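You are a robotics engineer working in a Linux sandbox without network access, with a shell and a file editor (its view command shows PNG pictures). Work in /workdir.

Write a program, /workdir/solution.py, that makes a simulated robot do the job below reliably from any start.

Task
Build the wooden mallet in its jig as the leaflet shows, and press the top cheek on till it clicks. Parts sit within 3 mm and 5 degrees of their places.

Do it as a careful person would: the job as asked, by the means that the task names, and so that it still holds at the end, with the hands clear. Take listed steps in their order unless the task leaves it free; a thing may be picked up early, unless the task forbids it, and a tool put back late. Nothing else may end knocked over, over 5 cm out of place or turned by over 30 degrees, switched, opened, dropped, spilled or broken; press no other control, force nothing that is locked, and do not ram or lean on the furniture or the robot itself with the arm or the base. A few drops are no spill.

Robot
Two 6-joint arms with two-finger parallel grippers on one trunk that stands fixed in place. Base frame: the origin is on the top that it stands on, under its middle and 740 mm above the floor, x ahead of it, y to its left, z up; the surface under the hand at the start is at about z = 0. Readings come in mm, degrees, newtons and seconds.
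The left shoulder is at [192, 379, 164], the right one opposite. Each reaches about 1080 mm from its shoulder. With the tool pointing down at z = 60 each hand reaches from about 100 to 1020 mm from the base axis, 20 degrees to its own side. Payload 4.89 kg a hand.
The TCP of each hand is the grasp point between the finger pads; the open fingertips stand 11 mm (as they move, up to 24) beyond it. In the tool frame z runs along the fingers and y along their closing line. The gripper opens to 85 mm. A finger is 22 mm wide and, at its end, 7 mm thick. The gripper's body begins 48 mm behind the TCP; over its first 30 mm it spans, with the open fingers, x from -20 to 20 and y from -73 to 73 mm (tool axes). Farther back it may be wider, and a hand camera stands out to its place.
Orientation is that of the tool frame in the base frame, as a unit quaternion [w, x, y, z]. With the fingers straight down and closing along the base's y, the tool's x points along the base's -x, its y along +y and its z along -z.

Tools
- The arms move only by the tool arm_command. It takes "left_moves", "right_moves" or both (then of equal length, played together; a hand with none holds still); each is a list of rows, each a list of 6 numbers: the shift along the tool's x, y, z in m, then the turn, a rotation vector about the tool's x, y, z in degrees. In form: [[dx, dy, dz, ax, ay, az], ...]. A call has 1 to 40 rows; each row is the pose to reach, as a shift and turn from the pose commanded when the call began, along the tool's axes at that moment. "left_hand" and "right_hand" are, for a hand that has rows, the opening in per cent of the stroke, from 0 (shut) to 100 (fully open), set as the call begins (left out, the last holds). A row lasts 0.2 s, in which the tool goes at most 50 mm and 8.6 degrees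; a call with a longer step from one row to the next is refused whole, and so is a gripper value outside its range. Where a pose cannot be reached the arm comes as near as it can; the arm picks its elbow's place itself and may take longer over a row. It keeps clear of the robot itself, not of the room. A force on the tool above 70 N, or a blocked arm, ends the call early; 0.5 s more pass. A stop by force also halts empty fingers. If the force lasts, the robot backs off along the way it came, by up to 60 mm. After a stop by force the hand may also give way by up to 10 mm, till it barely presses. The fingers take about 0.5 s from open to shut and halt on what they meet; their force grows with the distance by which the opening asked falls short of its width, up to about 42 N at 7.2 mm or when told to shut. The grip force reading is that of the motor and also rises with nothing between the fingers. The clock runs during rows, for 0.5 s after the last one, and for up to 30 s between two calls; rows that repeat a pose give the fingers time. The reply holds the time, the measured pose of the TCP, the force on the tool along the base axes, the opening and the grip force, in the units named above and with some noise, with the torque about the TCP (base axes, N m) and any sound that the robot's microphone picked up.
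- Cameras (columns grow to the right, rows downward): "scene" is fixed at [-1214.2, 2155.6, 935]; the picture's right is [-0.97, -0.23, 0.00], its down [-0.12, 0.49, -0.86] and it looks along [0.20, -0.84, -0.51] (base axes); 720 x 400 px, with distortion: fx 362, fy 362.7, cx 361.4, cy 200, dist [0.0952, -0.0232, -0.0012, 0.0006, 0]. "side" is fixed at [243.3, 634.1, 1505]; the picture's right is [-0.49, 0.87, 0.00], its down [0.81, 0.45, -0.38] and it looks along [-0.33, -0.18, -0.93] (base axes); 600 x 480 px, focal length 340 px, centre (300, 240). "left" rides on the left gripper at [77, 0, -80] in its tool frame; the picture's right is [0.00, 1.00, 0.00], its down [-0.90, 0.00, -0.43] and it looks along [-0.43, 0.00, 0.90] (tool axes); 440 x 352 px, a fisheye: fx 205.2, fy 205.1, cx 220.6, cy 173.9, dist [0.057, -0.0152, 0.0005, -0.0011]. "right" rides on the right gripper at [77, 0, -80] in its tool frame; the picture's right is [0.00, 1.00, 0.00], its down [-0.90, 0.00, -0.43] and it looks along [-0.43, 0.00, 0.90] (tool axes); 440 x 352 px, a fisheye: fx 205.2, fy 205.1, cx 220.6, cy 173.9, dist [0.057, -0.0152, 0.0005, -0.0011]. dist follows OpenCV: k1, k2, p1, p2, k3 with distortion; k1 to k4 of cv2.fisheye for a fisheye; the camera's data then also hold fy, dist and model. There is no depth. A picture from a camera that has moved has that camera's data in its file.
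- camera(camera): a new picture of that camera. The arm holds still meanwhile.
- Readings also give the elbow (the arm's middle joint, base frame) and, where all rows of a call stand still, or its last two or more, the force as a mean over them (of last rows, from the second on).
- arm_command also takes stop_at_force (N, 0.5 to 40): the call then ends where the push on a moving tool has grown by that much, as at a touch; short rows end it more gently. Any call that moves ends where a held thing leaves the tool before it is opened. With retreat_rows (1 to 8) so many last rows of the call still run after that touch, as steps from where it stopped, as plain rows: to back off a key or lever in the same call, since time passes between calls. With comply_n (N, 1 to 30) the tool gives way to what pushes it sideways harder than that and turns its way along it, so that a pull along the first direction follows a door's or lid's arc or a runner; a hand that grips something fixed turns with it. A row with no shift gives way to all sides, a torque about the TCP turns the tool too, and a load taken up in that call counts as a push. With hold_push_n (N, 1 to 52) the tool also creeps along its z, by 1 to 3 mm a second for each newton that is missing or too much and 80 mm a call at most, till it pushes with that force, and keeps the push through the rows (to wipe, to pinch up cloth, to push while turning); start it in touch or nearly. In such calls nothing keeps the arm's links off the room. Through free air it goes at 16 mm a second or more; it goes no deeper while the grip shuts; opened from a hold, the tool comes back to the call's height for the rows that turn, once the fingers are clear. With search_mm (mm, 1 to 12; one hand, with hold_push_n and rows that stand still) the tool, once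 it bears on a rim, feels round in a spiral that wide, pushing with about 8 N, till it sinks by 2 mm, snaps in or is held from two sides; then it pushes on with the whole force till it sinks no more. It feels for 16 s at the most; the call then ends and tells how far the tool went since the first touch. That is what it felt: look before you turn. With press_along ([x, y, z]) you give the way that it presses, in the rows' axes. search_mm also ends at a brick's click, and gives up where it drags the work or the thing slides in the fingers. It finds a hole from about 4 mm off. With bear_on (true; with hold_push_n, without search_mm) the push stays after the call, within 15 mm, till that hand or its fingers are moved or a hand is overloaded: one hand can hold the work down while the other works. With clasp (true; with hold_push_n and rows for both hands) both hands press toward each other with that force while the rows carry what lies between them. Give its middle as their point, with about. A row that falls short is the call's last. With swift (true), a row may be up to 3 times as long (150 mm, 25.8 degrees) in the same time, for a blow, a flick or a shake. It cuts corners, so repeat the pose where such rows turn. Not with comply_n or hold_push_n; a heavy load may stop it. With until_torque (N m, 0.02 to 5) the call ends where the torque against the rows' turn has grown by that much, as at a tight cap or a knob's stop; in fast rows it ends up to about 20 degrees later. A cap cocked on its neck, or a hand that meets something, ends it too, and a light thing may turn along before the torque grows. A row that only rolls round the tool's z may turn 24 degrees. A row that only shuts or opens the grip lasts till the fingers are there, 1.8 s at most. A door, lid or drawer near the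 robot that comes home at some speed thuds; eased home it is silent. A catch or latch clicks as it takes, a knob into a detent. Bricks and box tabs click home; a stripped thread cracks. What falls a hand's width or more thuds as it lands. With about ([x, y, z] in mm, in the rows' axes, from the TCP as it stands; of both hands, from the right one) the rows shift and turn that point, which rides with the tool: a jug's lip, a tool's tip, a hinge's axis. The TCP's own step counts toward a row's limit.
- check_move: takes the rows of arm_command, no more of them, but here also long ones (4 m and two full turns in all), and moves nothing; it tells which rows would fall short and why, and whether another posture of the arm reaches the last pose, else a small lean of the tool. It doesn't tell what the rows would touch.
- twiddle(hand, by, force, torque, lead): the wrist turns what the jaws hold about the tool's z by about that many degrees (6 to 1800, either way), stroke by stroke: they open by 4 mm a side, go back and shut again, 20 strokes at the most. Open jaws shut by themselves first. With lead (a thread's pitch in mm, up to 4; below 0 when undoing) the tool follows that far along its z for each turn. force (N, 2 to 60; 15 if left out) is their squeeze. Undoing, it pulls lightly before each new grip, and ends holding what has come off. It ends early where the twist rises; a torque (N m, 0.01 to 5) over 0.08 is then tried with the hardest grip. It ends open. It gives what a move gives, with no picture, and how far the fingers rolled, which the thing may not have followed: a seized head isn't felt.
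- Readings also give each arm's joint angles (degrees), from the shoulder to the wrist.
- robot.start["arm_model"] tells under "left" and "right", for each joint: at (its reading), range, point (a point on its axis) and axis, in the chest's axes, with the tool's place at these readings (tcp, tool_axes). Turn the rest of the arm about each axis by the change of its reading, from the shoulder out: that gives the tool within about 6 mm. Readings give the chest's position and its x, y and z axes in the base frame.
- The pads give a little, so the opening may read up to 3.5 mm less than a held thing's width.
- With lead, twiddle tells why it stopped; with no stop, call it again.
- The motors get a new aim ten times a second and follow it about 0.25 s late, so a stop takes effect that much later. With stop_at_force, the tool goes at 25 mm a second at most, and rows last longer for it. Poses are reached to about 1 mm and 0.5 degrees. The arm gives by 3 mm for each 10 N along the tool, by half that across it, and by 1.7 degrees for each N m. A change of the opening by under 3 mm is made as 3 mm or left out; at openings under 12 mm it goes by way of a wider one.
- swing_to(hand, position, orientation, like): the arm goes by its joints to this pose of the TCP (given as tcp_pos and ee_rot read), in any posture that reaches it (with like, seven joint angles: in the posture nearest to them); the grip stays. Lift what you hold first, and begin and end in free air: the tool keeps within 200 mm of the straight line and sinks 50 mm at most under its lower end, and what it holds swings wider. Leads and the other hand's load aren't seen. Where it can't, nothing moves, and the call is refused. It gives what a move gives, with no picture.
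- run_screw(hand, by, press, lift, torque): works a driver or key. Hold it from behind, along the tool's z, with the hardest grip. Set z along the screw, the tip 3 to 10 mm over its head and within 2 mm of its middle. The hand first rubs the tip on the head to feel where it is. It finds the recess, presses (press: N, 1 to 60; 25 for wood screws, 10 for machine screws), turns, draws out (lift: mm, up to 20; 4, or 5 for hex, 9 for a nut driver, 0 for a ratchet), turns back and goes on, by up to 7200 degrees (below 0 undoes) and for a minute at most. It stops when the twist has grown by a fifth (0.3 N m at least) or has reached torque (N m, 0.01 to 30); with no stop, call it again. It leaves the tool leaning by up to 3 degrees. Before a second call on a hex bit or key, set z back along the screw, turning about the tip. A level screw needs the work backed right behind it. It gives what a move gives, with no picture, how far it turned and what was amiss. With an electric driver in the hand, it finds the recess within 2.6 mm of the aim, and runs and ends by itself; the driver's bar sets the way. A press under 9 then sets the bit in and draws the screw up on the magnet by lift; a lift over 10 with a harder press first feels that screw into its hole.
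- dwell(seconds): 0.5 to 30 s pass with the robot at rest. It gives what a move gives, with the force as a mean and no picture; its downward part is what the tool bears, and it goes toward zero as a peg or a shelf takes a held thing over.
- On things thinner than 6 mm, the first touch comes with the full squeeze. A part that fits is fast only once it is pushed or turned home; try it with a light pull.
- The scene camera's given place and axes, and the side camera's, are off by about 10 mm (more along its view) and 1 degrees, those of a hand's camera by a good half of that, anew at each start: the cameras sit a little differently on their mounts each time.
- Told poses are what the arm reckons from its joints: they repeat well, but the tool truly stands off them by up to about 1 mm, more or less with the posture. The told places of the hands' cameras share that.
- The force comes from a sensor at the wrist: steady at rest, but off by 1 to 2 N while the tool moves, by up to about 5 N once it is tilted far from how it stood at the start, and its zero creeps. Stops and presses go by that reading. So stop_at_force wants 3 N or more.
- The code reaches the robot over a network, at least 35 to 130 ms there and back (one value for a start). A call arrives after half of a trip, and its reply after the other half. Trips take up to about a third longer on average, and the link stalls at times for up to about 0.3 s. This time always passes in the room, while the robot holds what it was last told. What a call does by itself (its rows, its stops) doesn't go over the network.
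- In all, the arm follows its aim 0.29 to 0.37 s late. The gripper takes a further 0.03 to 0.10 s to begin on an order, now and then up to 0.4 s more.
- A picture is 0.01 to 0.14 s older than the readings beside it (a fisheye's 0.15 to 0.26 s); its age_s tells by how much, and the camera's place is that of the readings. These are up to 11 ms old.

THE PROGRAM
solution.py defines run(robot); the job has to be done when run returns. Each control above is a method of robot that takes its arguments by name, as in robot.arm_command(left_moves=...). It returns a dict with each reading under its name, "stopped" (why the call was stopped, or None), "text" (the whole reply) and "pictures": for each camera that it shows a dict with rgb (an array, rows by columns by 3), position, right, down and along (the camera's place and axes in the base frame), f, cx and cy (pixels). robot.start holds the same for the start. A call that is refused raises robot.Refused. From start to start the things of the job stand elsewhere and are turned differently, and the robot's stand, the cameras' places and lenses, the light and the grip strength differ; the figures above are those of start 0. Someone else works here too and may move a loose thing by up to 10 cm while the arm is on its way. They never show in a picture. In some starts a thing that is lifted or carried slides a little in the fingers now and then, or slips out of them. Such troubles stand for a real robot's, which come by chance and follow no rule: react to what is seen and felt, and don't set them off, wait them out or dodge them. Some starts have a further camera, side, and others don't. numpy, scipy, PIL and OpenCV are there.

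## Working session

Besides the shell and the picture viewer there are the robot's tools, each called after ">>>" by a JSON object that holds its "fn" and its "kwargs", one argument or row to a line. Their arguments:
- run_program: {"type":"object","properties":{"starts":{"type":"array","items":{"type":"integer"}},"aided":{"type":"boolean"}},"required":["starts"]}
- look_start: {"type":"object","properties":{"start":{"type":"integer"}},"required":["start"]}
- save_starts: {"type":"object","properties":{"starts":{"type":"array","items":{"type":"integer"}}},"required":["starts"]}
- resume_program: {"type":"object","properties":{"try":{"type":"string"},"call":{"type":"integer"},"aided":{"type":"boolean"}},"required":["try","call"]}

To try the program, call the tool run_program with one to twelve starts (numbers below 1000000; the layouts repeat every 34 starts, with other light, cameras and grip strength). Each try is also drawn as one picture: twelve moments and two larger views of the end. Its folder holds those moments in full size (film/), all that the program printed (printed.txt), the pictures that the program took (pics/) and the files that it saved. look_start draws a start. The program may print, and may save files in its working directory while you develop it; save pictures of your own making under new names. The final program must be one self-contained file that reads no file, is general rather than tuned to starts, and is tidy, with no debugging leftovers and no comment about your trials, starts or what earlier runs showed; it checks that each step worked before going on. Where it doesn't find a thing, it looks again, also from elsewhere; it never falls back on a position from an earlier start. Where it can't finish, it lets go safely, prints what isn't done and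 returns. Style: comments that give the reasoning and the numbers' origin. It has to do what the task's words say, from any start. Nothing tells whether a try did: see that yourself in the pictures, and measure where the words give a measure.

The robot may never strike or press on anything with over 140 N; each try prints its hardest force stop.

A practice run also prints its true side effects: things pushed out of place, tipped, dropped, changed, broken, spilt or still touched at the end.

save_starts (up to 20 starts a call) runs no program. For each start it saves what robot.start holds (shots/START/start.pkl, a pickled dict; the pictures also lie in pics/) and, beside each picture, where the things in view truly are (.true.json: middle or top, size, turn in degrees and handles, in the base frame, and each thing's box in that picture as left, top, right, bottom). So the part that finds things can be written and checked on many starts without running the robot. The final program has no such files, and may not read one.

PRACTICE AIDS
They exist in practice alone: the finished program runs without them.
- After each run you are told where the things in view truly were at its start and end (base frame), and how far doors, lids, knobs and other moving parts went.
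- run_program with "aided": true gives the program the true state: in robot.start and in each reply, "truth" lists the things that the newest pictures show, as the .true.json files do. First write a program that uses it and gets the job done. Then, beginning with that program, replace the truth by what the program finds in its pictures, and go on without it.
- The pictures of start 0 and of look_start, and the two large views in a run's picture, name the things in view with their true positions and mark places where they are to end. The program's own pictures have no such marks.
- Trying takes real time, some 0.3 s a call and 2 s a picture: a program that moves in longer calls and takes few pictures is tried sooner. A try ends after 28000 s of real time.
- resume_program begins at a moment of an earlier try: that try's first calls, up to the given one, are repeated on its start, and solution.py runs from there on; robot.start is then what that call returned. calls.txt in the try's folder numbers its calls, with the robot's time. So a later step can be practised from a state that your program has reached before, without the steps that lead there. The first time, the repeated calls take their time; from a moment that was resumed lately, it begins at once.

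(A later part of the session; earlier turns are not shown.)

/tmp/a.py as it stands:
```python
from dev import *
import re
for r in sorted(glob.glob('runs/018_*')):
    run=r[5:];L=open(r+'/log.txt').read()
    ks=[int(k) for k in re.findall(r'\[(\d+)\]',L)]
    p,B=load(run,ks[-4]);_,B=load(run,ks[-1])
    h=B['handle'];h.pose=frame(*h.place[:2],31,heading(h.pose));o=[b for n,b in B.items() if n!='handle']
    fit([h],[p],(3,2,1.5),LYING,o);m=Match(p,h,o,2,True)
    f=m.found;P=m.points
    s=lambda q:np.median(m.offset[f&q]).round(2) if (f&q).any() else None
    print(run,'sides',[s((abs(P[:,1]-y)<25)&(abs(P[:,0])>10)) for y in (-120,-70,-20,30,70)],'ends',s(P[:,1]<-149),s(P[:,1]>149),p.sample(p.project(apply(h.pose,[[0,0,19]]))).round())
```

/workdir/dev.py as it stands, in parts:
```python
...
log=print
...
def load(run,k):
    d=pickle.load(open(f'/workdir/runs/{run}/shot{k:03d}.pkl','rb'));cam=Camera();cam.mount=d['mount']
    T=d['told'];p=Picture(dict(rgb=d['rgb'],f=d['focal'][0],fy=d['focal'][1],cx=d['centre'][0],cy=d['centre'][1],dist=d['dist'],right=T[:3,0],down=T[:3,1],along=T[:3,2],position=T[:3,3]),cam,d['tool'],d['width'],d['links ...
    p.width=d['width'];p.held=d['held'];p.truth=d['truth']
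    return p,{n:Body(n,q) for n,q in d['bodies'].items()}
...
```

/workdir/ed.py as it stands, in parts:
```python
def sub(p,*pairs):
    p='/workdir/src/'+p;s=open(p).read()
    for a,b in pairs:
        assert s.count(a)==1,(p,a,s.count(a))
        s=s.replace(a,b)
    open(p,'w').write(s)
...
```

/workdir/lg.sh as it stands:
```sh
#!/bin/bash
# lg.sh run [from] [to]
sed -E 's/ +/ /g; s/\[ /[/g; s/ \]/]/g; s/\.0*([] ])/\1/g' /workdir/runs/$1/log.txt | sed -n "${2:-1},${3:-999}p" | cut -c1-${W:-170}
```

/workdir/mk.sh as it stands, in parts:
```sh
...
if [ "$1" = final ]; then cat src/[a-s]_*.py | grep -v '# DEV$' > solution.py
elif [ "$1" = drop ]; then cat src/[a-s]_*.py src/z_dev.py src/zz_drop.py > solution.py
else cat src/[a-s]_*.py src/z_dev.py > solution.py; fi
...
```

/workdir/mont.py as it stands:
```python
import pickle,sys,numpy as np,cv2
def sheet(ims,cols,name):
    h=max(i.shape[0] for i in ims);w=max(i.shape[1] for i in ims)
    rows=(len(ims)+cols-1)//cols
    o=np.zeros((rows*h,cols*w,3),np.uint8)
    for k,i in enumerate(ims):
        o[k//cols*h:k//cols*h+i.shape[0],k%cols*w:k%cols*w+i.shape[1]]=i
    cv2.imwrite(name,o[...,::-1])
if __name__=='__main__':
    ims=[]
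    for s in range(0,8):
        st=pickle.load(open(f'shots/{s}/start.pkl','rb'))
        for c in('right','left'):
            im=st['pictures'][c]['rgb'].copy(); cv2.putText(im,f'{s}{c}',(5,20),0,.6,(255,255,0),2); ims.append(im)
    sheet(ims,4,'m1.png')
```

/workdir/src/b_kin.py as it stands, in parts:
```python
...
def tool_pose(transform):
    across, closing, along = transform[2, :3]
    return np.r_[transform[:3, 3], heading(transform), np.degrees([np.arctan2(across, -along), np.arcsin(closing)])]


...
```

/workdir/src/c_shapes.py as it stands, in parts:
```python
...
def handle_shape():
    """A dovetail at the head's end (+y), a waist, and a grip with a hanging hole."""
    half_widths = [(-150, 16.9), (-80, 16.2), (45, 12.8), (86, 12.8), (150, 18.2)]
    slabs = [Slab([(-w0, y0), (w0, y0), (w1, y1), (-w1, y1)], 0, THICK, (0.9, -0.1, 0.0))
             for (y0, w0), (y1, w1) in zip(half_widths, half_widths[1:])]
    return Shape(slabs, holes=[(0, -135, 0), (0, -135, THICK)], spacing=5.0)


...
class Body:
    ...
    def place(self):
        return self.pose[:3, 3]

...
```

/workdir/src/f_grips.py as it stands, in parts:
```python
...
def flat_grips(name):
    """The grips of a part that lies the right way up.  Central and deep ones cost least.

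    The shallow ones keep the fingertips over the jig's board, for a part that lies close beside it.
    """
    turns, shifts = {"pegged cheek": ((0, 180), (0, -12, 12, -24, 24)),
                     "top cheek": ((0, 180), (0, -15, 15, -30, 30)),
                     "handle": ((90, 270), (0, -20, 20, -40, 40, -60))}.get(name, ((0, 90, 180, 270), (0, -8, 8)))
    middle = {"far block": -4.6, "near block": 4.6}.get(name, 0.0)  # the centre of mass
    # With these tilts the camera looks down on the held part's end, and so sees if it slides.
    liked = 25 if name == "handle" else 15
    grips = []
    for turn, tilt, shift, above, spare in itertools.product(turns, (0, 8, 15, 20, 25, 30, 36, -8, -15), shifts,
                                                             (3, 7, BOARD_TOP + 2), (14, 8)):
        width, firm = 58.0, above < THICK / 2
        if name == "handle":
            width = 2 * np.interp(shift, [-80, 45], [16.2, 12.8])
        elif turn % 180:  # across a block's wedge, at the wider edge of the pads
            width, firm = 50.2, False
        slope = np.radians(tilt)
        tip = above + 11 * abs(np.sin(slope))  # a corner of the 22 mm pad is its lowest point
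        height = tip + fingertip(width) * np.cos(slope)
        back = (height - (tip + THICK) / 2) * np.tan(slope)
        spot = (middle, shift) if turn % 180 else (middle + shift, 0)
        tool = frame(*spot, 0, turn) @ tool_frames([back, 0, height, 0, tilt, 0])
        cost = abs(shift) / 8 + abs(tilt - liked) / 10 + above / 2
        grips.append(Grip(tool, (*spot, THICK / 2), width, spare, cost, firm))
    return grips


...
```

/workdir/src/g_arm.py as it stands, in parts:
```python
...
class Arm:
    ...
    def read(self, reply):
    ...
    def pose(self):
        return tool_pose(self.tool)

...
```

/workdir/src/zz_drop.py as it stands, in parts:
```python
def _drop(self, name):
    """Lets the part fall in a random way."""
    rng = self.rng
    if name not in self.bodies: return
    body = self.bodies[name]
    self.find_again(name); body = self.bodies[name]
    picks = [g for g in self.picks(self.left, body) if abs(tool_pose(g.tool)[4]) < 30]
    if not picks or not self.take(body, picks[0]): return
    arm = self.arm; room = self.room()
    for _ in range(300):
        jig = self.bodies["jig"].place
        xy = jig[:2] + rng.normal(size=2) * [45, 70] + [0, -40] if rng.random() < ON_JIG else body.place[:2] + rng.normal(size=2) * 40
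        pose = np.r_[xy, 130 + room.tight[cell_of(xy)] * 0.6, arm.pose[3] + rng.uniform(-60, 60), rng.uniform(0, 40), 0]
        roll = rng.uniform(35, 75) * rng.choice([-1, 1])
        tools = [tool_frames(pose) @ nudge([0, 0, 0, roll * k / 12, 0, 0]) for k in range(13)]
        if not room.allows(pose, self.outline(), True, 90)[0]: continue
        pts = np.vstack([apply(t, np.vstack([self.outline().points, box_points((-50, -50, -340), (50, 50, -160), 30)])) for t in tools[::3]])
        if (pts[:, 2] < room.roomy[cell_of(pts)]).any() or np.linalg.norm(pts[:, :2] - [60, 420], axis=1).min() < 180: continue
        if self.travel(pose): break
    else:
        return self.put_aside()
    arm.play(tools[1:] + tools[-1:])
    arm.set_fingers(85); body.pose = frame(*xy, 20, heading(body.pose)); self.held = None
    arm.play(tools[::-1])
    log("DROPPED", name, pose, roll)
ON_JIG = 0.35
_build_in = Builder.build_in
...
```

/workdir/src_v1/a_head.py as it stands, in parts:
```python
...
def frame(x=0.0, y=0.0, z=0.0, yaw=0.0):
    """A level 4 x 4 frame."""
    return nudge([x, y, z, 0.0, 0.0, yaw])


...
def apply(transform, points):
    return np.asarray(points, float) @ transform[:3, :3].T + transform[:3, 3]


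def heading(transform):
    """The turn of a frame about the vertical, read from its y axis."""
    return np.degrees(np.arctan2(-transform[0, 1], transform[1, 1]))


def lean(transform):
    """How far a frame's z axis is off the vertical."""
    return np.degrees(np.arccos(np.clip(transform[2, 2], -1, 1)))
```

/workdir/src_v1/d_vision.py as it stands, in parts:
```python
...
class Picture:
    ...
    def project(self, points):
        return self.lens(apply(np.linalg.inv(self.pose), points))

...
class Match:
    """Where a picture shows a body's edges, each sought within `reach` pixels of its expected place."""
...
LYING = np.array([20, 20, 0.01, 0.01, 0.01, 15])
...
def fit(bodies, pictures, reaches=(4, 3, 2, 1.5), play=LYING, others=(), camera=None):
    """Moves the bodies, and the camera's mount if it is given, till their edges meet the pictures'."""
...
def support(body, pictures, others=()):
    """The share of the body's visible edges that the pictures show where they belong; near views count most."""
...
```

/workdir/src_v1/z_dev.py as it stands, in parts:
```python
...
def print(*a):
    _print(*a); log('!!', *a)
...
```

```bash
cd /workdir; sed -i 's/_,B=load(run,ks\[-1\])/B={**load(run,ks[-1])[1],**load(run,ks[-3])[1],**B}/; s/ks\[-4\]/ks[-3]/' /tmp/a.py; sed -i "s/p,B=load(run,ks\[-3\]);B=/p,B=load(run,ks[-3]);B=/; s/h=B\['handle'\]/h=B.get('handle') or load(run,ks[-1])[1].get('handle') or load(run,ks[-5])[1]['handle']/" /tmp/a.py; ./py /tmp/a.py
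```

```text
018_start34 sides [np.float64(-0.01), np.float64(0.45), np.float64(0.54), np.float64(0.62), np.float64(0.65)] ends 0.1 None [[238. 218. 180.]]
018_start35 sides [np.float64(-0.21), np.float64(0.47), np.float64(0.39), np.float64(0.51), np.float64(0.31)] ends 0.03 None [[230. 210. 175.]]
018_start41 sides [np.float64(-0.02), np.float64(0.37), np.float64(0.43), np.float64(0.66), np.float64(0.12)] ends 0.07 None [[221. 202. 171.]]
018_start42 sides [np.float64(0.09), np.float64(0.34), np.float64(0.39), np.float64(0.47), np.float64(0.34)] ends -0.02 None [[235. 213. 168.]]
018_start46 sides [np.float64(0.03), np.float64(0.9), np.float64(0.88), np.float64(0.83), np.float64(0.83)] ends 0.05 None [[251. 244. 211.]]
018_start47 sides [np.float64(-0.05), np.float64(0.16), np.float64(0.3), np.float64(0.51), np.float64(0.16)] ends -0.02 None [[214. 192. 146.]]
018_start50 sides [np.float64(0.15), np.float64(0.26), np.float64(0.44), np.float64(0.45), np.float64(0.23)] ends -0.02 None [[192. 171. 135.]]
018_start51 sides [np.float64(0.17), np.float64(0.74), np.float64(0.61), np.float64(0.67), np.float64(0.56)] ends 0.02 None [[229. 220. 189.]]
018_start52 sides [np.float64(0.11), np.float64(0.38), np.float64(0.42), np.float64(0.47), np.float64(0.48)] ends 0.07 None [[255. 255. 232.]]
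018_start54 sides [np.float64(0.25), np.float64(0.56), np.float64(0.69), np.float64(0.57), np.float64(0.38)] ends 0.02 None [[240. 222. 187.]]
018_start55 sides [np.float64(0.12), np.float64(0.46), np.float64(0.43), np.float64(0.56), np.float64(0.31)] ends 0.01 None [[249. 231. 208.]]
018_start57 sides [np.float64(-0.15), np.float64(0.43), np.float64(0.43), np.float64(0.48), np.float64(0.55)] ends 0.08 None [[230. 225. 200.]]
```

```bash
cd /workdir; cat > /tmp/e.py <<'E'
from ed import *
sub('c_shapes.py',('[(-150, 16.9), (-80, 16.2), (45, 12.8), (86, 12.8), (150, 18.2)]','[(-150, 17.0), (-80, 16.6), (45, 13.2), (86, 13.2), (150, 18.4)]'))
sub('f_grips.py',('[16.2, 12.8]','[16.6, 13.2]'))
sub('zz_drop.py',('ON_JIG = 0.35','ON_JIG = 0.6'),('* [45, 70] + [0, -40]','* [70, 110] + [0, -80]'))
E
./py /tmp/e.py; ./py /tmp/a.py | sed 's/np.float64//g' | head -4; ./mk.sh drop
```

```text
018_start34 sides [(-0.16), (0.18), (0.23), (0.3), (0.3)] ends 0.07 None [[238. 218. 179.]]
018_start35 sides [(-0.44), (0.16), (0.05), (0.22), (0.2)] ends 0.02 None [[229. 209. 174.]]
018_start41 sides [(-0.34), (0.11), (0.11), (0.3), (0.02)] ends 0.08 None [[221. 202. 170.]]
018_start42 sides [(-0.08), (0.15), (0.07), (0.13), (0.16)] ends -0.05 None [[234. 212. 167.]]
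1899 solution.py
```

>>> {"fn": "run_program", "kwargs": {
  "starts": [68,69,75,80,85,88],
  "aided": true
}}

```text
start 68: the program ran to its end; ended at 1008 s after 538 calls; force stops 0; side effects: none; picture: runs/019_start68/film.png
truly, at the start (base frame, mm): pegged mallet cheek middle [215.0, 729.0, 25.0], turned -34.0 degrees; mallet core block middle [373.0, 687.0, 10.0], turned -104.0 degrees; mallet core block middle [428.0, 239.0, 10.0], turned -117.0 degrees; mallet handle middle [441.0, 454.0, 9.0], turned -81.0 degrees; smooth mallet cheek middle [181.0, 176.0, 10.0], turned 1.0 degrees; new sanding sleeve middle [260.0, 75.0, 38.0], turned -90.0 degrees; spindle knob middle [290.0, -245.0, 166.0], turned -90.0 degrees; drum washer middle [290.0, -245.0, 149.0], turned -90.0 degrees; sander leaflet middle [599.0, -245.0, 133.0], turned -90.0 degrees; worn sanding sleeve middle [290.0, -245.0, 106.0], turned -90.0 degrees; spindle sanding machine middle [291.0, -245.0, 85.0], turned -90.0 degrees; mallet leaflet middle [601.0, 365.0, 133.0], turned -90.0 degrees
truly, at the end (base frame, mm): pegged mallet cheek middle [272.0, 565.0, 37.0], turned 90.0 degrees; mallet core block middle [311.0, 565.0, 41.0], turned -90.0 degrees; mallet core block middle [233.0, 566.0, 41.0], turned -90.0 degrees; mallet handle middle [272.0, 453.0, 40.0], turned -90.0 degrees; smooth mallet cheek middle [272.0, 565.0, 60.0], turned 90.0 degrees; spindle knob middle [290.0, -245.0, 166.0], turned -90.0 degrees; drum washer middle [290.0, -245.0, 149.0], turned -90.0 degrees; worn sanding sleeve middle [290.0, -245.0, 106.0], turned -90.0 degrees; sander leaflet middle [599.0, -245.0, 133.0], turned -90.0 degrees; spindle sanding machine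 middle [291.0, -245.0, 85.0], turned -90.0 degrees; mallet leaflet middle [601.0, 365.0, 133.0], turned -90.0 degrees
pegged cheek: it did not come up
near block: the arm did not get to its goal (stopped in row 7 (left hand): the held thing left the tool; the commanded pose is now the measured one)
handle: it has slid in the fingers, and is put back
handle: it has slid in the fingers, and is put back
The mallet is built, and its top cheek has clicked.

start 69: the program ran to its end; ended at 187 s after 101 calls; force stops 0; side effects: none; picture: runs/019_start69/film.png
truly, at the start (base frame, mm): pegged mallet cheek middle [237.0, 599.0, 25.0], turned -119.0 degrees; mallet core block middle [362.0, 707.0, 10.0], turned 86.0 degrees; mallet core block middle [391.0, 183.0, 10.0], turned -105.0 degrees; mallet handle middle [403.0, 415.0, 9.0], turned -79.0 degrees; smooth mallet cheek middle [242.0, 107.0, 10.0], turned 39.0 degrees; new sanding sleeve middle [260.0, -25.0, 38.0], turned -90.0 degrees; mallet leaflet middle [609.0, 438.0, 133.0], turned -98.0 degrees
truly, at the end (base frame, mm): pegged mallet cheek middle [272.0, 465.0, 37.0], turned -90.0 degrees; mallet core block middle [251.0, 706.0, 10.0], turned 85.0 degrees; mallet core block middle [391.0, 183.0, 10.0], turned -105.0 degrees; mallet handle middle [400.0, 413.0, 9.0], turned -78.0 degrees; smooth mallet cheek middle [242.0, 107.0, 10.0], turned 39.0 degrees; spindle knob middle [290.0, -345.0, 166.0], turned -90.0 degrees; drum washer middle [290.0, -345.0, 149.0], turned -90.0 degrees; worn sanding sleeve middle [290.0, -345.0, 106.0], turned -90.0 degrees; sander leaflet middle [599.0, -345.0, 133.0], turned -90.0 degrees; spindle sanding machine middle [291.0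, -345.0, 85.0], turned -90.0 degrees; mallet leaflet middle [609.0, 438.0, 133.0], turned -98.0 degrees
Not done: row 1 steps farther than a row can; nothing moved.  Parts not built in: far block, near block, handle, top cheek.

start 75: the program ran to its end; ended at 1056 s after 547 calls; force stops 0; side effects: none; picture: runs/019_start75/film.png
truly, at the start (base frame, mm): pegged mallet cheek middle [284.0, 414.0, 25.0], turned -32.0 degrees; mallet core block middle [405.0, 451.0, 10.0], turned 107.0 degrees; mallet core block middle [350.0, -46.0, 10.0], turned -92.0 degrees; mallet handle middle [408.0, 236.0, 9.0], turned -92.0 degrees; smooth mallet cheek middle [197.0, -91.0, 10.0], turned 121.0 degrees; mallet leaflet middle [599.0, 263.0, 133.0], turned -84.0 degrees
truly, at the end (base frame, mm): pegged mallet cheek middle [272.0, 265.0, 37.0], turned -90.0 degrees; mallet core block middle [312.0, 265.0, 41.0], turned -90.0 degrees; mallet core block middle [233.0, 265.0, 41.0], turned -90.0 degrees; mallet handle middle [271.0, 152.0, 40.0], turned -90.0 degrees; smooth mallet cheek middle [273.0, 265.0, 60.0], turned 90.0 degrees; mallet leaflet middle [599.0, 263.0, 133.0], turned -84.0 degrees; spindle knob middle [290.0, -545.0, 166.0], turned -90.0 degrees; drum washer middle [290.0, -545.0, 149.0], turned -90.0 degrees; worn sanding sleeve middle [290.0, -545.0, 106.0], turned -90.0 degrees; new sanding sleeve middle [260.0, -225.0, 38.0], turned -90.0 degrees; sander leaflet middle [599.0, -545.0, 133.0], turned -90.0 degrees; spindle sanding machine middle [291.0, -545.0, 85.0], turned -90.0 degrees
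handle: it has slid in the fingers, and is put back
The mallet is built, and its top cheek has clicked.

start 80: the program ran to its end; ended at 802 s after 448 calls; force stops 0; side effects: none; picture: runs/019_start80/film.png
truly, at the start (base frame, mm): pegged mallet cheek middle [231.0, 587.0, 25.0], turned 30.0 degrees; mallet core block middle [354.0, 547.0, 10.0], turned -90.0 degrees; mallet core block middle [421.0, 2.0, 10.0], turned -115.0 degrees; mallet handle middle [421.0, 246.0, 9.0], turned 71.0 degrees; smooth mallet cheek middle [274.0, -5.0, 10.0], turned 68.0 degrees; mallet leaflet middle [627.0, 191.0, 133.0], turned -89.0 degrees; new sanding sleeve middle [260.0, -125.0, 38.0], turned -90.0 degrees; label feeder middle [301.0, 1100.0, 38.0], turned -90.0 degrees
truly, at the end (base frame, mm): pegged mallet cheek middle [273.0, 366.0, 37.0], turned -90.0 degrees; mallet core block middle [312.0, 365.0, 41.0], turned -90.0 degrees; mallet core block middle [233.0, 366.0, 41.0], turned -90.0 degrees; mallet handle middle [273.0, 253.0, 40.0], turned -90.0 degrees; smooth mallet cheek middle [273.0, 366.0, 60.0], turned -90.0 degrees; spindle knob middle [290.0, -445.0, 166.0], turned -90.0 degrees; drum washer middle [290.0, -445.0, 149.0], turned -90.0 degrees; worn sanding sleeve middle [290.0, -445.0, 106.0], turned -90.0 degrees; mallet leaflet middle [627.0, 191.0, 133.0], turned -89.0 degrees; sander leaflet middle [599.0, -445.0, 133.0], turned -90.0 degrees; spindle sanding machine middle [291.0, -445.0, 85.0], turned -90.0 degrees; new sanding sleeve middle [260.0, -125.0, 38.0], turned -90.0 degrees
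handle: it has slid in the fingers, and is put back
handle: it has slid in the fingers, and is put back
The mallet is built, and its top cheek has clicked.

start 85: the program ran to its end; ended at 1019 s after 515 calls; force stops 0; side effects: none; picture: runs/019_start85/film.png
truly, at the start (base frame, mm): pegged mallet cheek middle [273.0, 703.0, 25.0], turned 121.0 degrees; mallet core block middle [477.0, 573.0, 10.0], turned 17.0 degrees; mallet core block middle [412.0, 190.0, 10.0], turned -64.0 degrees; mallet handle middle [393.0, 406.0, 9.0], turned 90.0 degrees; smooth mallet cheek middle [221.0, 159.0, 10.0], turned 164.0 degrees; mallet leaflet middle [597.0, 303.0, 133.0], turned -83.0 degrees; new sanding sleeve middle [260.0, 25.0, 38.0], turned -90.0 degrees; spindle knob middle [290.0, -295.0, 166.0], turned -90.0 degrees; drum washer middle [290.0, -295.0, 149.0], turned -90.0 degrees; worn sanding sleeve middle [290.0, -295.0, 106.0], turned -90.0 degrees
truly, at the end (base frame, mm): pegged mallet cheek middle [272.0, 515.0, 37.0], turned 90.0 degrees; mallet core block middle [311.0, 515.0, 41.0], turned -91.0 degrees; mallet core block middle [232.0, 515.0, 41.0], turned -90.0 degrees; mallet handle middle [272.0, 403.0, 40.0], turned -90.0 degrees; smooth mallet cheek middle [272.0, 515.0, 60.0], turned 90.0 degrees; spindle knob middle [290.0, -295.0, 166.0], turned -90.0 degrees; drum washer middle [290.0, -295.0, 149.0], turned -90.0 degrees; worn sanding sleeve middle [290.0, -295.0, 106.0], turned -90.0 degrees; sander leaflet middle [599.0, -295.0, 133.0], turned -90.0 degrees; spindle sanding machine middle [291.0, -295.0, 85.0], turned -90.0 degrees; mallet leaflet middle [599.0, 302.0, 133.0], turned -83.0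 degrees
near block: the arm did not get to its goal (stopped in row 9 (left hand): the held thing left the tool; the commanded pose is now the measured one)
near block: it did not come up
The mallet is built, and its top cheek has clicked.

start 88: the program ran to its end; ended at 796 s after 414 calls; force stops 0; side effects: none; picture: runs/019_start88/film.png
truly, at the start (base frame, mm): pegged mallet cheek middle [121.0, 226.0, 25.0], turned 89.0 degrees; mallet core block middle [427.0, 354.0, 10.0], turned -44.0 degrees; mallet core block middle [406.0, -99.0, 10.0], turned -75.0 degrees; mallet handle middle [426.0, 133.0, 9.0], turned -105.0 degrees; smooth mallet cheek middle [196.0, -110.0, 10.0], turned 24.0 degrees; mallet leaflet middle [609.0, 221.0, 133.0], turned -86.0 degrees; new sanding sleeve middle [260.0, -225.0, 38.0], turned -90.0 degrees
truly, at the end (base frame, mm): pegged mallet cheek middle [273.0, 264.0, 37.0], turned 90.0 degrees; mallet core block middle [312.0, 264.0, 41.0], turned -90.0 degrees; mallet core block middle [234.0, 265.0, 41.0], turned -89.0 degrees; mallet handle middle [273.0, 151.0, 40.0], turned -90.0 degrees; smooth mallet cheek middle [273.0, 264.0, 60.0], turned 90.0 degrees; mallet leaflet middle [609.0, 221.0, 133.0], turned -86.0 degrees; spindle knob middle [290.0, -545.0, 166.0], turned -90.0 degrees; drum washer middle [290.0, -545.0, 149.0], turned -90.0 degrees; worn sanding sleeve middle [290.0, -545.0, 106.0], turned -90.0 degrees; new sanding sleeve middle [260.0, -225.0, 38.0], turned -90.0 degrees; sander leaflet middle [599.0, -545.0, 133.0], turned -90.0 degrees; spindle sanding machine middle [291.0, -545.0, 85.0], turned -90.0 degrees
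The mallet is built, and its top cheek has clicked.
```

```bash
cd /workdir; W=200 ./lg.sh 019_start69 | tail -14; tail -4 runs/019_start69/calls.txt | cut -c1-300; for s in 68 75 80 85 88; do echo == $s; W=130 ./lg.sh 019_start$s | grep -E "DROPPED|wide|relay|!!|stopped|harness|found.*tilt ([1-9]|[1-9][0-9]|1[0-7][0-9])$" | cut -c1-120| sed -E 's/DROPPED ([a-z ]*).*/D \1/; s/(\.[0-9])[0-9]/\1/g'; done
```

```text
 down [-0.43 0.1 -0.22] [-0.14 0.08 0.17]
[26][27] again 0.87 2
 found 0.87 [271.57 464.99 12] -0.35 0 true [0.4 0 0.5] tilt 0
 misfit pegged cheek [0.15 -0.34 -0 -0.01 -0 -0.27]
[28][29] again 0.87 2
 found 0.87 [355.12 706.99 0] 176.57 0 true [-1 -0.4 0.5] tilt 0
[30] over 0.79 [-0.38 -0.24 0 0 0 -0.25]
 gripped 0.1 [0.2 1.2 0.4] [0.31 -0.13 0.03 -0.24 0.06 -0.06]
[31] fresh 0.77 true [-0.6 -0.6 0.5] tilt 0
 way [357 708 50 176 15 -0] [296 717 130 229 6 0] [296 717 130 229 6 0]
 > 184.5 left hand out of reach, approached as far as the arm can: row 10 (row 10: joint 6 at its end (1 is at the shoulder); short by 2 mm and 5 degrees)
 > 185.8 heard: thud
!! Not done: row 1 steps farther than a row can; nothing moved Parts not built in: far block, near block, handle, top cheek.
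 > 186.8 left hand out of reach, approached as far as the arm can: row 2 (row 2: joint 6 at its end (1 is at the shoulder); short by 13 mm and 1 degrees)
97 181.9 s arm_command
98 184.5 s arm_command
99 185.8 s arm_command
100 186.8 s arm_command
== 68
D pegged cheek 
[17][18][19] wide 0.9 [300.7 754.2 9.5] 180.0
 > 160.8 stopped in row 5 (left hand): the held thing left the tool; the commanded pose is now the measured one
!! pegged cheek: it did not come up
[28][29][30] wide 0.9 [302.3 759.2 9.5] 0.0
 > 234.6 stopped in row 2 (left hand): it sank and bears again, or is held from two sides; the commanded pose is now the
 > 271.1 stopped in row 8 (left hand): the held thing left the tool; the commanded pose is now the measured one
harness the arm did not get to its goal (stopped in row 8 (left hand): the held thing left the tool; the commanded pose 
[45][46][47] wide 0.8 [370.5 528.9 20.8] 26.1
[48][49][50] found 0.9 [371.6 528.9 9.7] -12.8 26.1 true [-0.1 -0.2 -1] tilt 27
far block relay left [-8.0 0 25.1 180 15 0] [375.3 527.7 35.8 167.1 -11.1 -0.6] 72 [345 675 0] -0.0
D near block 
[70][71][72] wide 0.9 [446.3 276.1 9.5] 180.0
near block relay left [-1.9 0 -7.2 180 155 -0] [386.3 247.5 26.2 91.9 -25 0] 82 [395 250 0] -80.0
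 found 0.8 [401.6 218.8 28.7] -80 90 true [-0.1 -0.8 -0.7] tilt 90
near block relay left [-26.3 0 9.5 45 -45 -90] [405.5 209.9 54.9 10 4.7 -0] 43 [395 225 0] -80.0
 > 564.7 stopped in row 7 (left hand): the held thing left the tool; the commanded pose is now the measured one
!! near block: the arm did not get to its goal (stopped in row 7 (left hand): the held thing left the tool; the commande
[92][93][94] wide 0.8 [372.6 326.3 16.9] 13.1
[95][96][97] found 0.9 [368.6 332.1 8.1] -73.2 13.1 true [-0.6 -0.2 -0.1] tilt 166
near block relay left [4.6 3.7 26.3 90 15 0] [379.3 328.7 32.6 15.9 27.6 3.6] 64.2 [395 275 0] -20.0
D handle 
[117][118][119] wide 0.9 [400.8 594.0 9.5] 0.0
!! handle: it has slid in the fingers, and is put back
!! handle: it has slid in the fingers, and is put back
 > 898.7 stopped in row 5 (left hand): the held thing left the tool; the commanded pose is now the measured one
harness the arm did not get to its goal (stopped in row 5 (left hand): the held thing left the tool; the commanded pose 
[148][149][150] wide 0.8 [197.4 195.5 9.5] 0.0
!! The mallet is built, and its top cheek has clicked.
== 75
D pegged cheek 
[17][18][19] wide 0.7 [152.9 93.4 16.1] 8.0
[20][21][22] found 0.8 [154.1 93.5 6.7] -116.6 8.0 true [0.9 -0.4 0.1] tilt 8
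pegged cheek relay left [-1.7 0 24.3 180 8 0] [151.5 95.1 30.9 63.3 4.4 -7.2] 72 [120 100 0] -100.0
 > 227.7 stopped in row 2 (left hand): it sank and bears again, or is held from two sides; the commanded pose is now the
[38][39][40] wide 0.6 [438.5 495.5 9.5] 0.0
D far block 
[48][49][50] wide 0.8 [292.3 262.5 58.3] 146.7
[51][52][53] found 0.9 [290.1 258 68.3] 132.8 146.7 true [-0.1 -0.5 0.7] tilt 147
far block relay left [1.9 -0 -7.2 -0 155 -0] [287.1 256.5 75.0 132.8 -2.8 -25.5] 82 [270 375 0] -0.0
 found 0.8 [238.8 376.0 29.5] -1.1 90.2 true [-0.6 0.3 0.4] tilt 90
far block relay left [21.8 -10.8 9.5 -161.5 -26.5 -90] [229.0 367.3 52.2 -91.1 39.9 0.2] 43 [245 375 0] -0.0
D near block 
[78][79][80] wide 0.8 [302.4 -67.0 9.5] 0.0
near block relay left [4.6 3.7 26.3 90 15 0] [305.3 -64.3 26.3 22.9 15 0] 64.2 [320 -75 0] -80.0
D handle 
[100][101][102] wide 0.4 [259.4 201.0 56.0] 89.2
[103][104][105] found 0.8 [250.5 197.8 56.0] 14.7 89.2 true [-0.9 -0.1 0.3] tilt 92
handle relay left [-24.7 0 9.5 45 -45 -90] [260.5 195.6 80.4 104.6 -10.7 -0.7] 43 [395 200 0] -0.0
[111][112][113] wide 0.9 [405.9 200.8 9.5] 0.0
 found 0.7 [269.4 153.5 34.4] -0.3 7.6 true [0.1 0.3 1.2] tilt 174
handle relay left [-0 -7.4 29.3 -90 25 0] [273.3 146.5 63.5 -90.4 24.0 -7.6] 42.8 [395 200 0] -0.0
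!! handle: it has slid in the fingers, and is put back
D top cheek 
[149][150][151] wide 0.9 [221.7 -77.9 9.5] 0.0
!! The mallet is built, and its top cheek has clicked.
== 80
D pegged cheek 
[17][18][19] wide 0.8 [257.4 638.6 9.5] 0.0
D far block 
[34][35][36] wide 0.9 [547.8 611.3 9.5] 180.0
far block relay left [-5.9 8.3 -8.3 90 155 -0] [543.3 618.2 27.3 -52.4 -25 0] 74.2 [545 600 0] 40.0
 found 0.8 [563.8 577.9 28.3] 130 90 true [-0.1 0.7 1] tilt 90
far block relay left [-5.9 35.3 9.5 -0 0 -90] [565.2 566.7 63.6 40 -0.2 -0] 43 [545 550 0] 120.0
D near block 
[64][65][66] wide 0.9 [426.2 -55.4 9.5] 0.0
 > 436.7 stopped in row 2 (left hand): it sank and bears again, or is held from two sides; the commanded pose is now the
D handle 
[81][82][83] wide 0.9 [351.9 511.2 9.5] 0.0
!! handle: it has slid in the fingers, and is put back
!! handle: it has slid in the fingers, and is put back
D top cheek 
[115][116][117] wide 0.9 [274.7 20.5 9.5] 0.0
!! The mallet is built, and its top cheek has clicked.
== 85
D pegged cheek 
[17][18][19] wide 0.9 [211.9 822.4 9.5] 0.0
D far block 
[34][35][36] wide 0.8 [194.1 626.3 9.5] 0.0
D near block 
[51][52][53] wide 0.8 [236.9 609.1 9.5] 0.0
 > 343.9 stopped in row 9 (left hand): the held thing left the tool; the commanded pose is now the measured one
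!! near block: the arm did not get to its goal (stopped in row 9 (left hand): the held thing left the tool; the commande
[60][61][62] wide 0.9 [253.2 659.4 9.5] 180.0
near block relay left [5.9 -8.3 -8.3 -90 155 -0] [251.0 667.7 27.3 -75.1 -25 0] 74.2 [245 650 0] 160.0
 > 401.6 stopped in row 5 (left hand): the held thing left the tool; the commanded pose is now the measured one
!! near block: it did not come up
[70][71][72] wide 0.8 [251.8 668.3 9.5] 180.0
near block relay left [5.9 -8.3 -8.3 -90 155 -0] [249.3 676.3 27.3 -70.8 -25 0] 74.2 [245 675 0] -180.0
 found 0.9 [245.3 646 29.8] -90.1 90 true [0.4 0.8 -0.5] tilt 90
near block relay left [5.9 -35.3 9.5 116.5 -63.4 -90] [239.3 636.5 65.1 0 -0.1 -0] 43 [245 650 0] -40.0
D handle 
[100][101][102] wide 0.9 [438.6 383.5 9.5] 0.0
D top cheek 
[119][120][121] wide 0.9 [282.5 156.7 9.5] 0.0
 > 791.4 stopped in row 2 (left hand): it sank and bears again, or is held from two sides; the commanded pose is now the
[135][136][137] wide 0.5 [273.2 403.3 40.5] 0.0
[144][145][146] wide 0.5 [273.2 403.2 40.5] 0.0
[153][154][155] wide 0.5 [273.1 403.3 40.5] 0.0
[162][163][164] wide 0.5 [273.4 403.6 40.5] 0.0
!! The mallet is built, and its top cheek has clicked.
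== 88
D pegged cheek 
[17][18][19] wide 0.8 [224.5 96.5 19.7] 179.4
pegged cheek relay left [-3.2 0 -8.7 180 170 -0] [221.2 96.7 37.9 -6.2 -9.7 0.4] 82 [120 125 0] 100.0
[28][29][30] wide 0.7 [107.9 196.5 63.7] 89.7
[31][32][33] found 0.7 [106.2 205.8 64.3] -79.6 89.7 true [-0.5 0.4 -0.2] tilt 90
pegged cheek relay left [-79.3 0 9.5 -161.5 71.5 90] [108.3 196.9 143.7 -169.6 -0.3 0.2] 43 [120 150 0] -80.0
D far block 
[53][54][55] wide 0.7 [368.8 409.0 9.5] 0.0
harness the fingers shut to 0 mm
[69][70][71] wide 0.8 [459.1 -146.1 9.5] 0.0
D handle 
[86][87][88] wide 0.8 [403.9 98.5 9.5] 0.0
D top cheek 
[105][106][107] wide 0.8 [200.1 165.8 26.1] 8.0
[108][109][110] found 0.9 [201.2 166.6 16.7] -60.4 8.0 true [0 -0.1 -0.1] tilt 9
top cheek relay left [3.4 0 25.1 -0 15 0] [199.7 162.0 41.6 -60.4 14.8 8.0] 72 [120 175 0] -80.0
 > 748.9 stopped in row 2 (left hand): it sank and bears again, or is held from two sides; the commanded pose is now the
!! The mallet is built, and its top cheek has clicked.
```

```bash
cd /workdir; W=150 ./lg.sh 019_start85 | tail -42 | head -24; echo; W=150 ./lg.sh 019_start75 | grep -n "handle direct" | head -3;  W=150 ./lg.sh 019_start75 | sed -n '/\[111\]/,/\[131\]/p'; echo;  W=150 ./lg.sh 019_start80 | grep -E "hold.*SLID"; W=150 ./lg.sh 019_start68 | grep -E "hold.*SLID"; W=150 ./lg.sh 019_start88 | grep -B5 -A4 "shut to 0"
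```

```text
[125] hold 0.96 [0.27 0.16 0.44 0.02 0.08 -0] true [0.1 0.3 -0.2] tilt 0
 way [282 160 50 110 15 -0] [287 149 63 114 15 -0] [305 240 127 92 14 -0] [276 515 111 -0 15 -0] [276 515 111 -0 15 -0]
[126] hold 0.92 [0.89 -0.04 0.3 0.01 -0.12 0.01] true [0.8 -0.3 0.3] tilt 0
[127] hold 0.87 [0.71 0.22 -0.11 0.01 -0.27 0.07] true [-0.2 0 -0.2] tilt 0
 down [-0.28 0.03 9.61] [0.02 0.41 0.09]
 > 791.4 the left tool went since the first touch: [-1.4, -1.0, -1.4]
 > 791.4 heard: snap
 > 791.4 stopped in row 2 (left hand): it sank and bears again, or is held from two sides; the commanded pose is now the measured one
 searched [-1.68 -0.97 -0.29] [-0.9 -0.4 0.5]
 down [-1.58 -0.87 -0.29]
[128][129] again 0.88 2
 found 0.88 [271.7 514.08 50] 0.02 0 true [-0.7 -0.1 0.5] tilt 0
 misfit top cheek [-0.41 -0.71 0 -0.01 -0 0]
[130][131] again 0.77 2
 found 0.77 [271.82 403.21 31] -0.04 0 true [-0.8 -0.2 -0.5] tilt 0
 misfit handle [-0.34 1.42 0.01 -0.01 -0 -0.07]
[132] over 0.95 [0.09 -10.5 -0 0 -0 -0.04]
[133][134] again 0.48 2
[135][136][137] wide 0.51 [273.25 403.33 40.5] 0.0
[138][139][140] found 0.89 [271.73 403.21 31] 0 0 true [-0.7 -0.2 -0.5] tilt 0
 misfit handle [-0.43 1.42 0.01 -0 -0 -0.02]
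[141] over 0.94 [0.1 -9.32 -0 0 -0 -0.09]
[142][143] again 0.48 2
[144][145][146] wide 0.5 [273.24 403.29 40.5] 0.0

142:handle direct [0 7.46 29.32 90 25 0] 42.85
165:handle direct [-0 -7.46 29.32 -90 25 0] 42.85
176:handle direct [-0 -7.46 29.32 -90 25 0] 42.85
[111][112][113] wide 0.9 [405.92 200.88 9.5] 0.0
 found 0.9 [405.92 200.88 -0] -1.86 0 
 misfit handle [133.77 48.92 -31 -0 -0 -1.85]
handle direct [0 7.46 29.32 90 25 0] 42.85
[114] mark far block 0.88 [316.23 265.32 31] -0.13
 mark near block 0.93 [226.13 265.55 31] -0.72
[115] over 0.95 [0.65 0.4 -0 0 0 0]
 gripped 0.05 [-0.5 0.8 1.2] [-0.02 -0.12 0.39 -0.07 -0.01 0.07]
[116] fresh 0.77 true [-0.1 -0.3 -0.5] tilt 180
[117] hold 0.94 [-0.07 -2.09 -1.75 0.32 -0.01 0.02] true [-0 -0.2 -0.4] tilt 180
 way [407 209 55 88 25 0] [326 159 119 82 25 0] [270 160 105 90 25 0] [270 160 105 90 25 0]
[118] hold 0.91 [0.06 -2.49 -4.26 -0.71 0 0.06] SLID true [-0.5 1.5 3.8] tilt 180
[119] hold 0.92 [-0.1 -0.05 0.45 0.41 -0.01 -0.04] true [-0.2 1.6 4.5] tilt 180
 down [0.31 -0.18 0.35] [-0.18 0.46 -0.09]
[120][121] again 0.79 2
 found 0.79 [269.49 153.54 34.41] -0.3 7.66 true [0.1 0.3 1.2] tilt 174
 misfit handle [-2.65 1.55 3.42 -0.92 7.61 -0.35]
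handle relay left [-0 -7.46 29.32 -90 25 0] [273.33 146.53 63.59 -90.42 24.06 -7.6] 42.85 [395 200 0] -0.0
[122] over 0.97 [-0.01 -0.28 -0.68 0.39 -0.17 0.01]
 gripped 0.05 [1.8 0.6 0.1] [-0.14 -0.34 0.71 -0.08 -0.25 0.03]
[123] fresh 0.9 true [0.3 0.7 1.9] tilt 173
 way [277 146 96 -91 24 -7] [310 141 121 -93 32 -7] [375 184 74 -95 27 -1] [395 192 55 -90 25 0] [395 192 55 -90 25 0]
[124] hold 0.96 [-0.25 -0.63 -2.21 -0.27 0 0.24] true [0 0.5 1.7] tilt 179
[125][126] again 0.88 2
 found 0.88 [394.58 200.37 -0] -0 0 
 misfit handle [122.43 48.41 -30.99 -0 -0 0.01]
handle direct [-0 -7.46 29.32 -90 25 0] 42.85
[127] mark far block 0.94 [316.67 264.76 31] -0.13
 mark near block 0.9 [226.14 265.29 31] -0.6
[128] over 0.96 [0.48 -0.59 -0 0 0 0.04]
 gripped 0.05 [0.2 -0.1 0.6] [0.04 -0.23 0.19 -0.04 0 -0]
[129] fresh 0.85 true [-0 0.2 -0.5] tilt 180
[130] hold 0.97 [0.34 -0.45 -3.25 0.63 0.02 0.02] SLID true [-0.1 1 2.9] tilt 180
!! handle: it has slid in the fingers, and is put back
[131][132] again 0.85 2

[87] hold 0.97 [-0.08 0.91 -3.43 0.6 -0 0.01] SLID true [-0.3 1.1 3.7] tilt 180
[93] hold 0.97 [-0.27 -0.18 -4.18 0.78 -0.01 -0.03] SLID true [0.7 2.3 3.8] tilt 180
[99] hold 0.97 [-0.07 -0.28 -3.75 0.34 -0 -0.01] SLID true [0 1.5 3.9] tilt 180
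[107] hold 0.82 [0.59 0.18 -3.13 -0.01 -3 -0.02] SLID true [0.4 -0.5 0] tilt 177
[123] hold 0.93 [-0.01 -2.19 -4.93 -1.36 0.01 -0.16] SLID true [-0.5 1.5 5.5] tilt 0
[129] hold 0.91 [0.66 -1.63 -4.32 -0.89 0.03 -0.15] SLID true [-0.7 1 3.8] tilt 0
[135] hold 0.92 [0.73 -1.69 -4.34 -1.23 0.04 -0.17] SLID true [-0.6 1.1 4.3] tilt 0
 misfit far block [-0.48 -0.83 0 -0 0 0.09]
[64][65] again 0.79 2
 found 0.79 [401.22 -100.95 0] 14.88 0 true [-0.8 0.7 0.5] tilt 180
[66] over 0.74 [-0.29 0.11 0 -0 -0 0.13]
 gripped -58 [-0.9 -0.6 0.3] [0.34 0.24 0.73 -0.09 0.15 0.25]
harness the fingers shut to 0 mm
[67][68] again 0.02 2
[69][70][71] wide 0.83 [459.15 -146.15 9.5] 0.0
 found 0.83 [453.31 -146.97 0] 8.01 0 true [-0.1 0.2 0.5] tilt 180
 misfit near block [225.78 -411.82 -30.98 -0 -0 7.98]
```

```bash
cd /workdir; cat > /tmp/a.py <<'E'
from dev import *
for r in sorted(glob.glob('runs/01[2-9]_*')):
    last={}
    for f in sorted(glob.glob(r+'/shot*.pkl')):
        d=pickle.load(open(f,'rb'));T=d['truth']
        if not T: continue
        T=T['things'] if isinstance(T,dict) else T
        for t in T:
            if 'leaf' in t['name'] or 'sleeve' in t['name']:
                k=t['name'];v=(*t['centre'],t['yaw'])
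                if k in last and last[k][0]!=v: print(r,last[k][1],f[-7:-4],k,last[k][0],v,tool_pose(d['tool']).round())
                last[k]=(v,f[-7:-4])
E
./py /tmp/a.py
cat > /tmp/b.py <<'E'
from dev import *
import re
rows=[]
for r in sorted(glob.glob('runs/018_*')):
    run=r[5:];L=open(r+'/log.txt').read()
    n=len(glob.glob(r+'/shot*.pkl'))
    for k in range(11,n):
        d=pickle.load(open(f'{r}/shot{k:03d}.pkl','rb'))
        if 'handle' not in d['bodies']:continue
        p,B=load(run,k);h=B['handle']
        if abs(h.place[2])>1.5 or lean(h.pose)>1 or np.linalg.norm(p.pose[:2,3]-h.place[:2])>130:continue
        h.pose=frame(*h.place[:2],0,heading(h.pose));o=[b for n_,b in B.items() if n_!='handle']
        fit([h],[p],(3,2,1.5),LYING/10,o)
        if support(h,[p],o)<.75:continue
        m=Match(p,h,o,2,True)
        W=apply(h.pose,m.points);sc=np.linalg.norm(p.project(W+0.1*h.pose[:3,0])-p.project(W),axis=1)*10
        eye=apply(np.linalg.inv(h.pose),p.pose[:3,3])
        for y0 in range(-150,150,25):
            q=m.found&(m.points[:,1]>y0)&(m.points[:,1]<y0+25)&(abs(m.points[:,0])>10)&(m.points[:,2]>10)&(abs(m.points[:,1])<149.5)
            a,b=q&(m.points[:,0]>0),q&(m.points[:,0]<0)
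            if a.sum()>2 and b.sum()>2 and abs(eye[0])<12: rows.append((y0+12.5,sc[q].mean(),(np.median(m.offset[a])+np.median(m.offset[b]))/2))
R=np.array(rows);print(len(R))
for y in np.unique(R[:,0]):
    q=R[:,0]==y
    print(y,*[f"sc{lo}-{hi}: n={(q&(R[:,1]>lo)&(R[:,1]<hi)).sum()} {np.median(R[q&(R[:,1]>lo)&(R[:,1]<hi),2]):.2f} |" for lo,hi in ((0,.9),(.9,1.4),(1.4,3))])
E
./py /tmp/b.py 2>/dev/null
```

```text
runs/017_start22 048 049 new sanding sleeve (260.0, 75.0, 38.0, -90.0) (240.0, 59.0, 38.0, -99.0) [ 266.   96.  113. -110.   25.   -0.]
runs/019_start85 097 098 mallet leaflet (597.0, 303.0, 133.0, -83.0) (599.0, 302.0, 133.0, -83.0) [452. 360. 197. -33.   2.  -0.]
267
-137.5 sc0-0.9: n=0 nan | sc0.9-1.4: n=14 -0.09 | sc1.4-3: n=0 nan |
-112.5 sc0-0.9: n=0 nan | sc0.9-1.4: n=14 0.08 | sc1.4-3: n=8 -0.29 |
-87.5 sc0-0.9: n=0 nan | sc0.9-1.4: n=15 -0.01 | sc1.4-3: n=8 -0.36 |
-62.5 sc0-0.9: n=0 nan | sc0.9-1.4: n=16 -0.26 | sc1.4-3: n=13 -0.61 |
-37.5 sc0-0.9: n=0 nan | sc0.9-1.4: n=15 -0.13 | sc1.4-3: n=14 -0.66 |
-12.5 sc0-0.9: n=0 nan | sc0.9-1.4: n=15 -0.27 | sc1.4-3: n=8 -0.65 |
12.5 sc0-0.9: n=0 nan | sc0.9-1.4: n=15 -0.18 | sc1.4-3: n=2 -0.64 |
37.5 sc0-0.9: n=0 nan | sc0.9-1.4: n=15 -0.16 | sc1.4-3: n=14 -0.51 |
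62.5 sc0-0.9: n=0 nan | sc0.9-1.4: n=15 -0.14 | sc1.4-3: n=12 -0.38 |
87.5 sc0-0.9: n=0 nan | sc0.9-1.4: n=15 0.04 | sc1.4-3: n=6 -0.37 |
112.5 sc0-0.9: n=0 nan | sc0.9-1.4: n=12 0.26 | sc1.4-3: n=6 -0.02 |
137.5 sc0-0.9: n=0 nan | sc0.9-1.4: n=10 0.29 | sc1.4-3: n=5 -0.01 |
```

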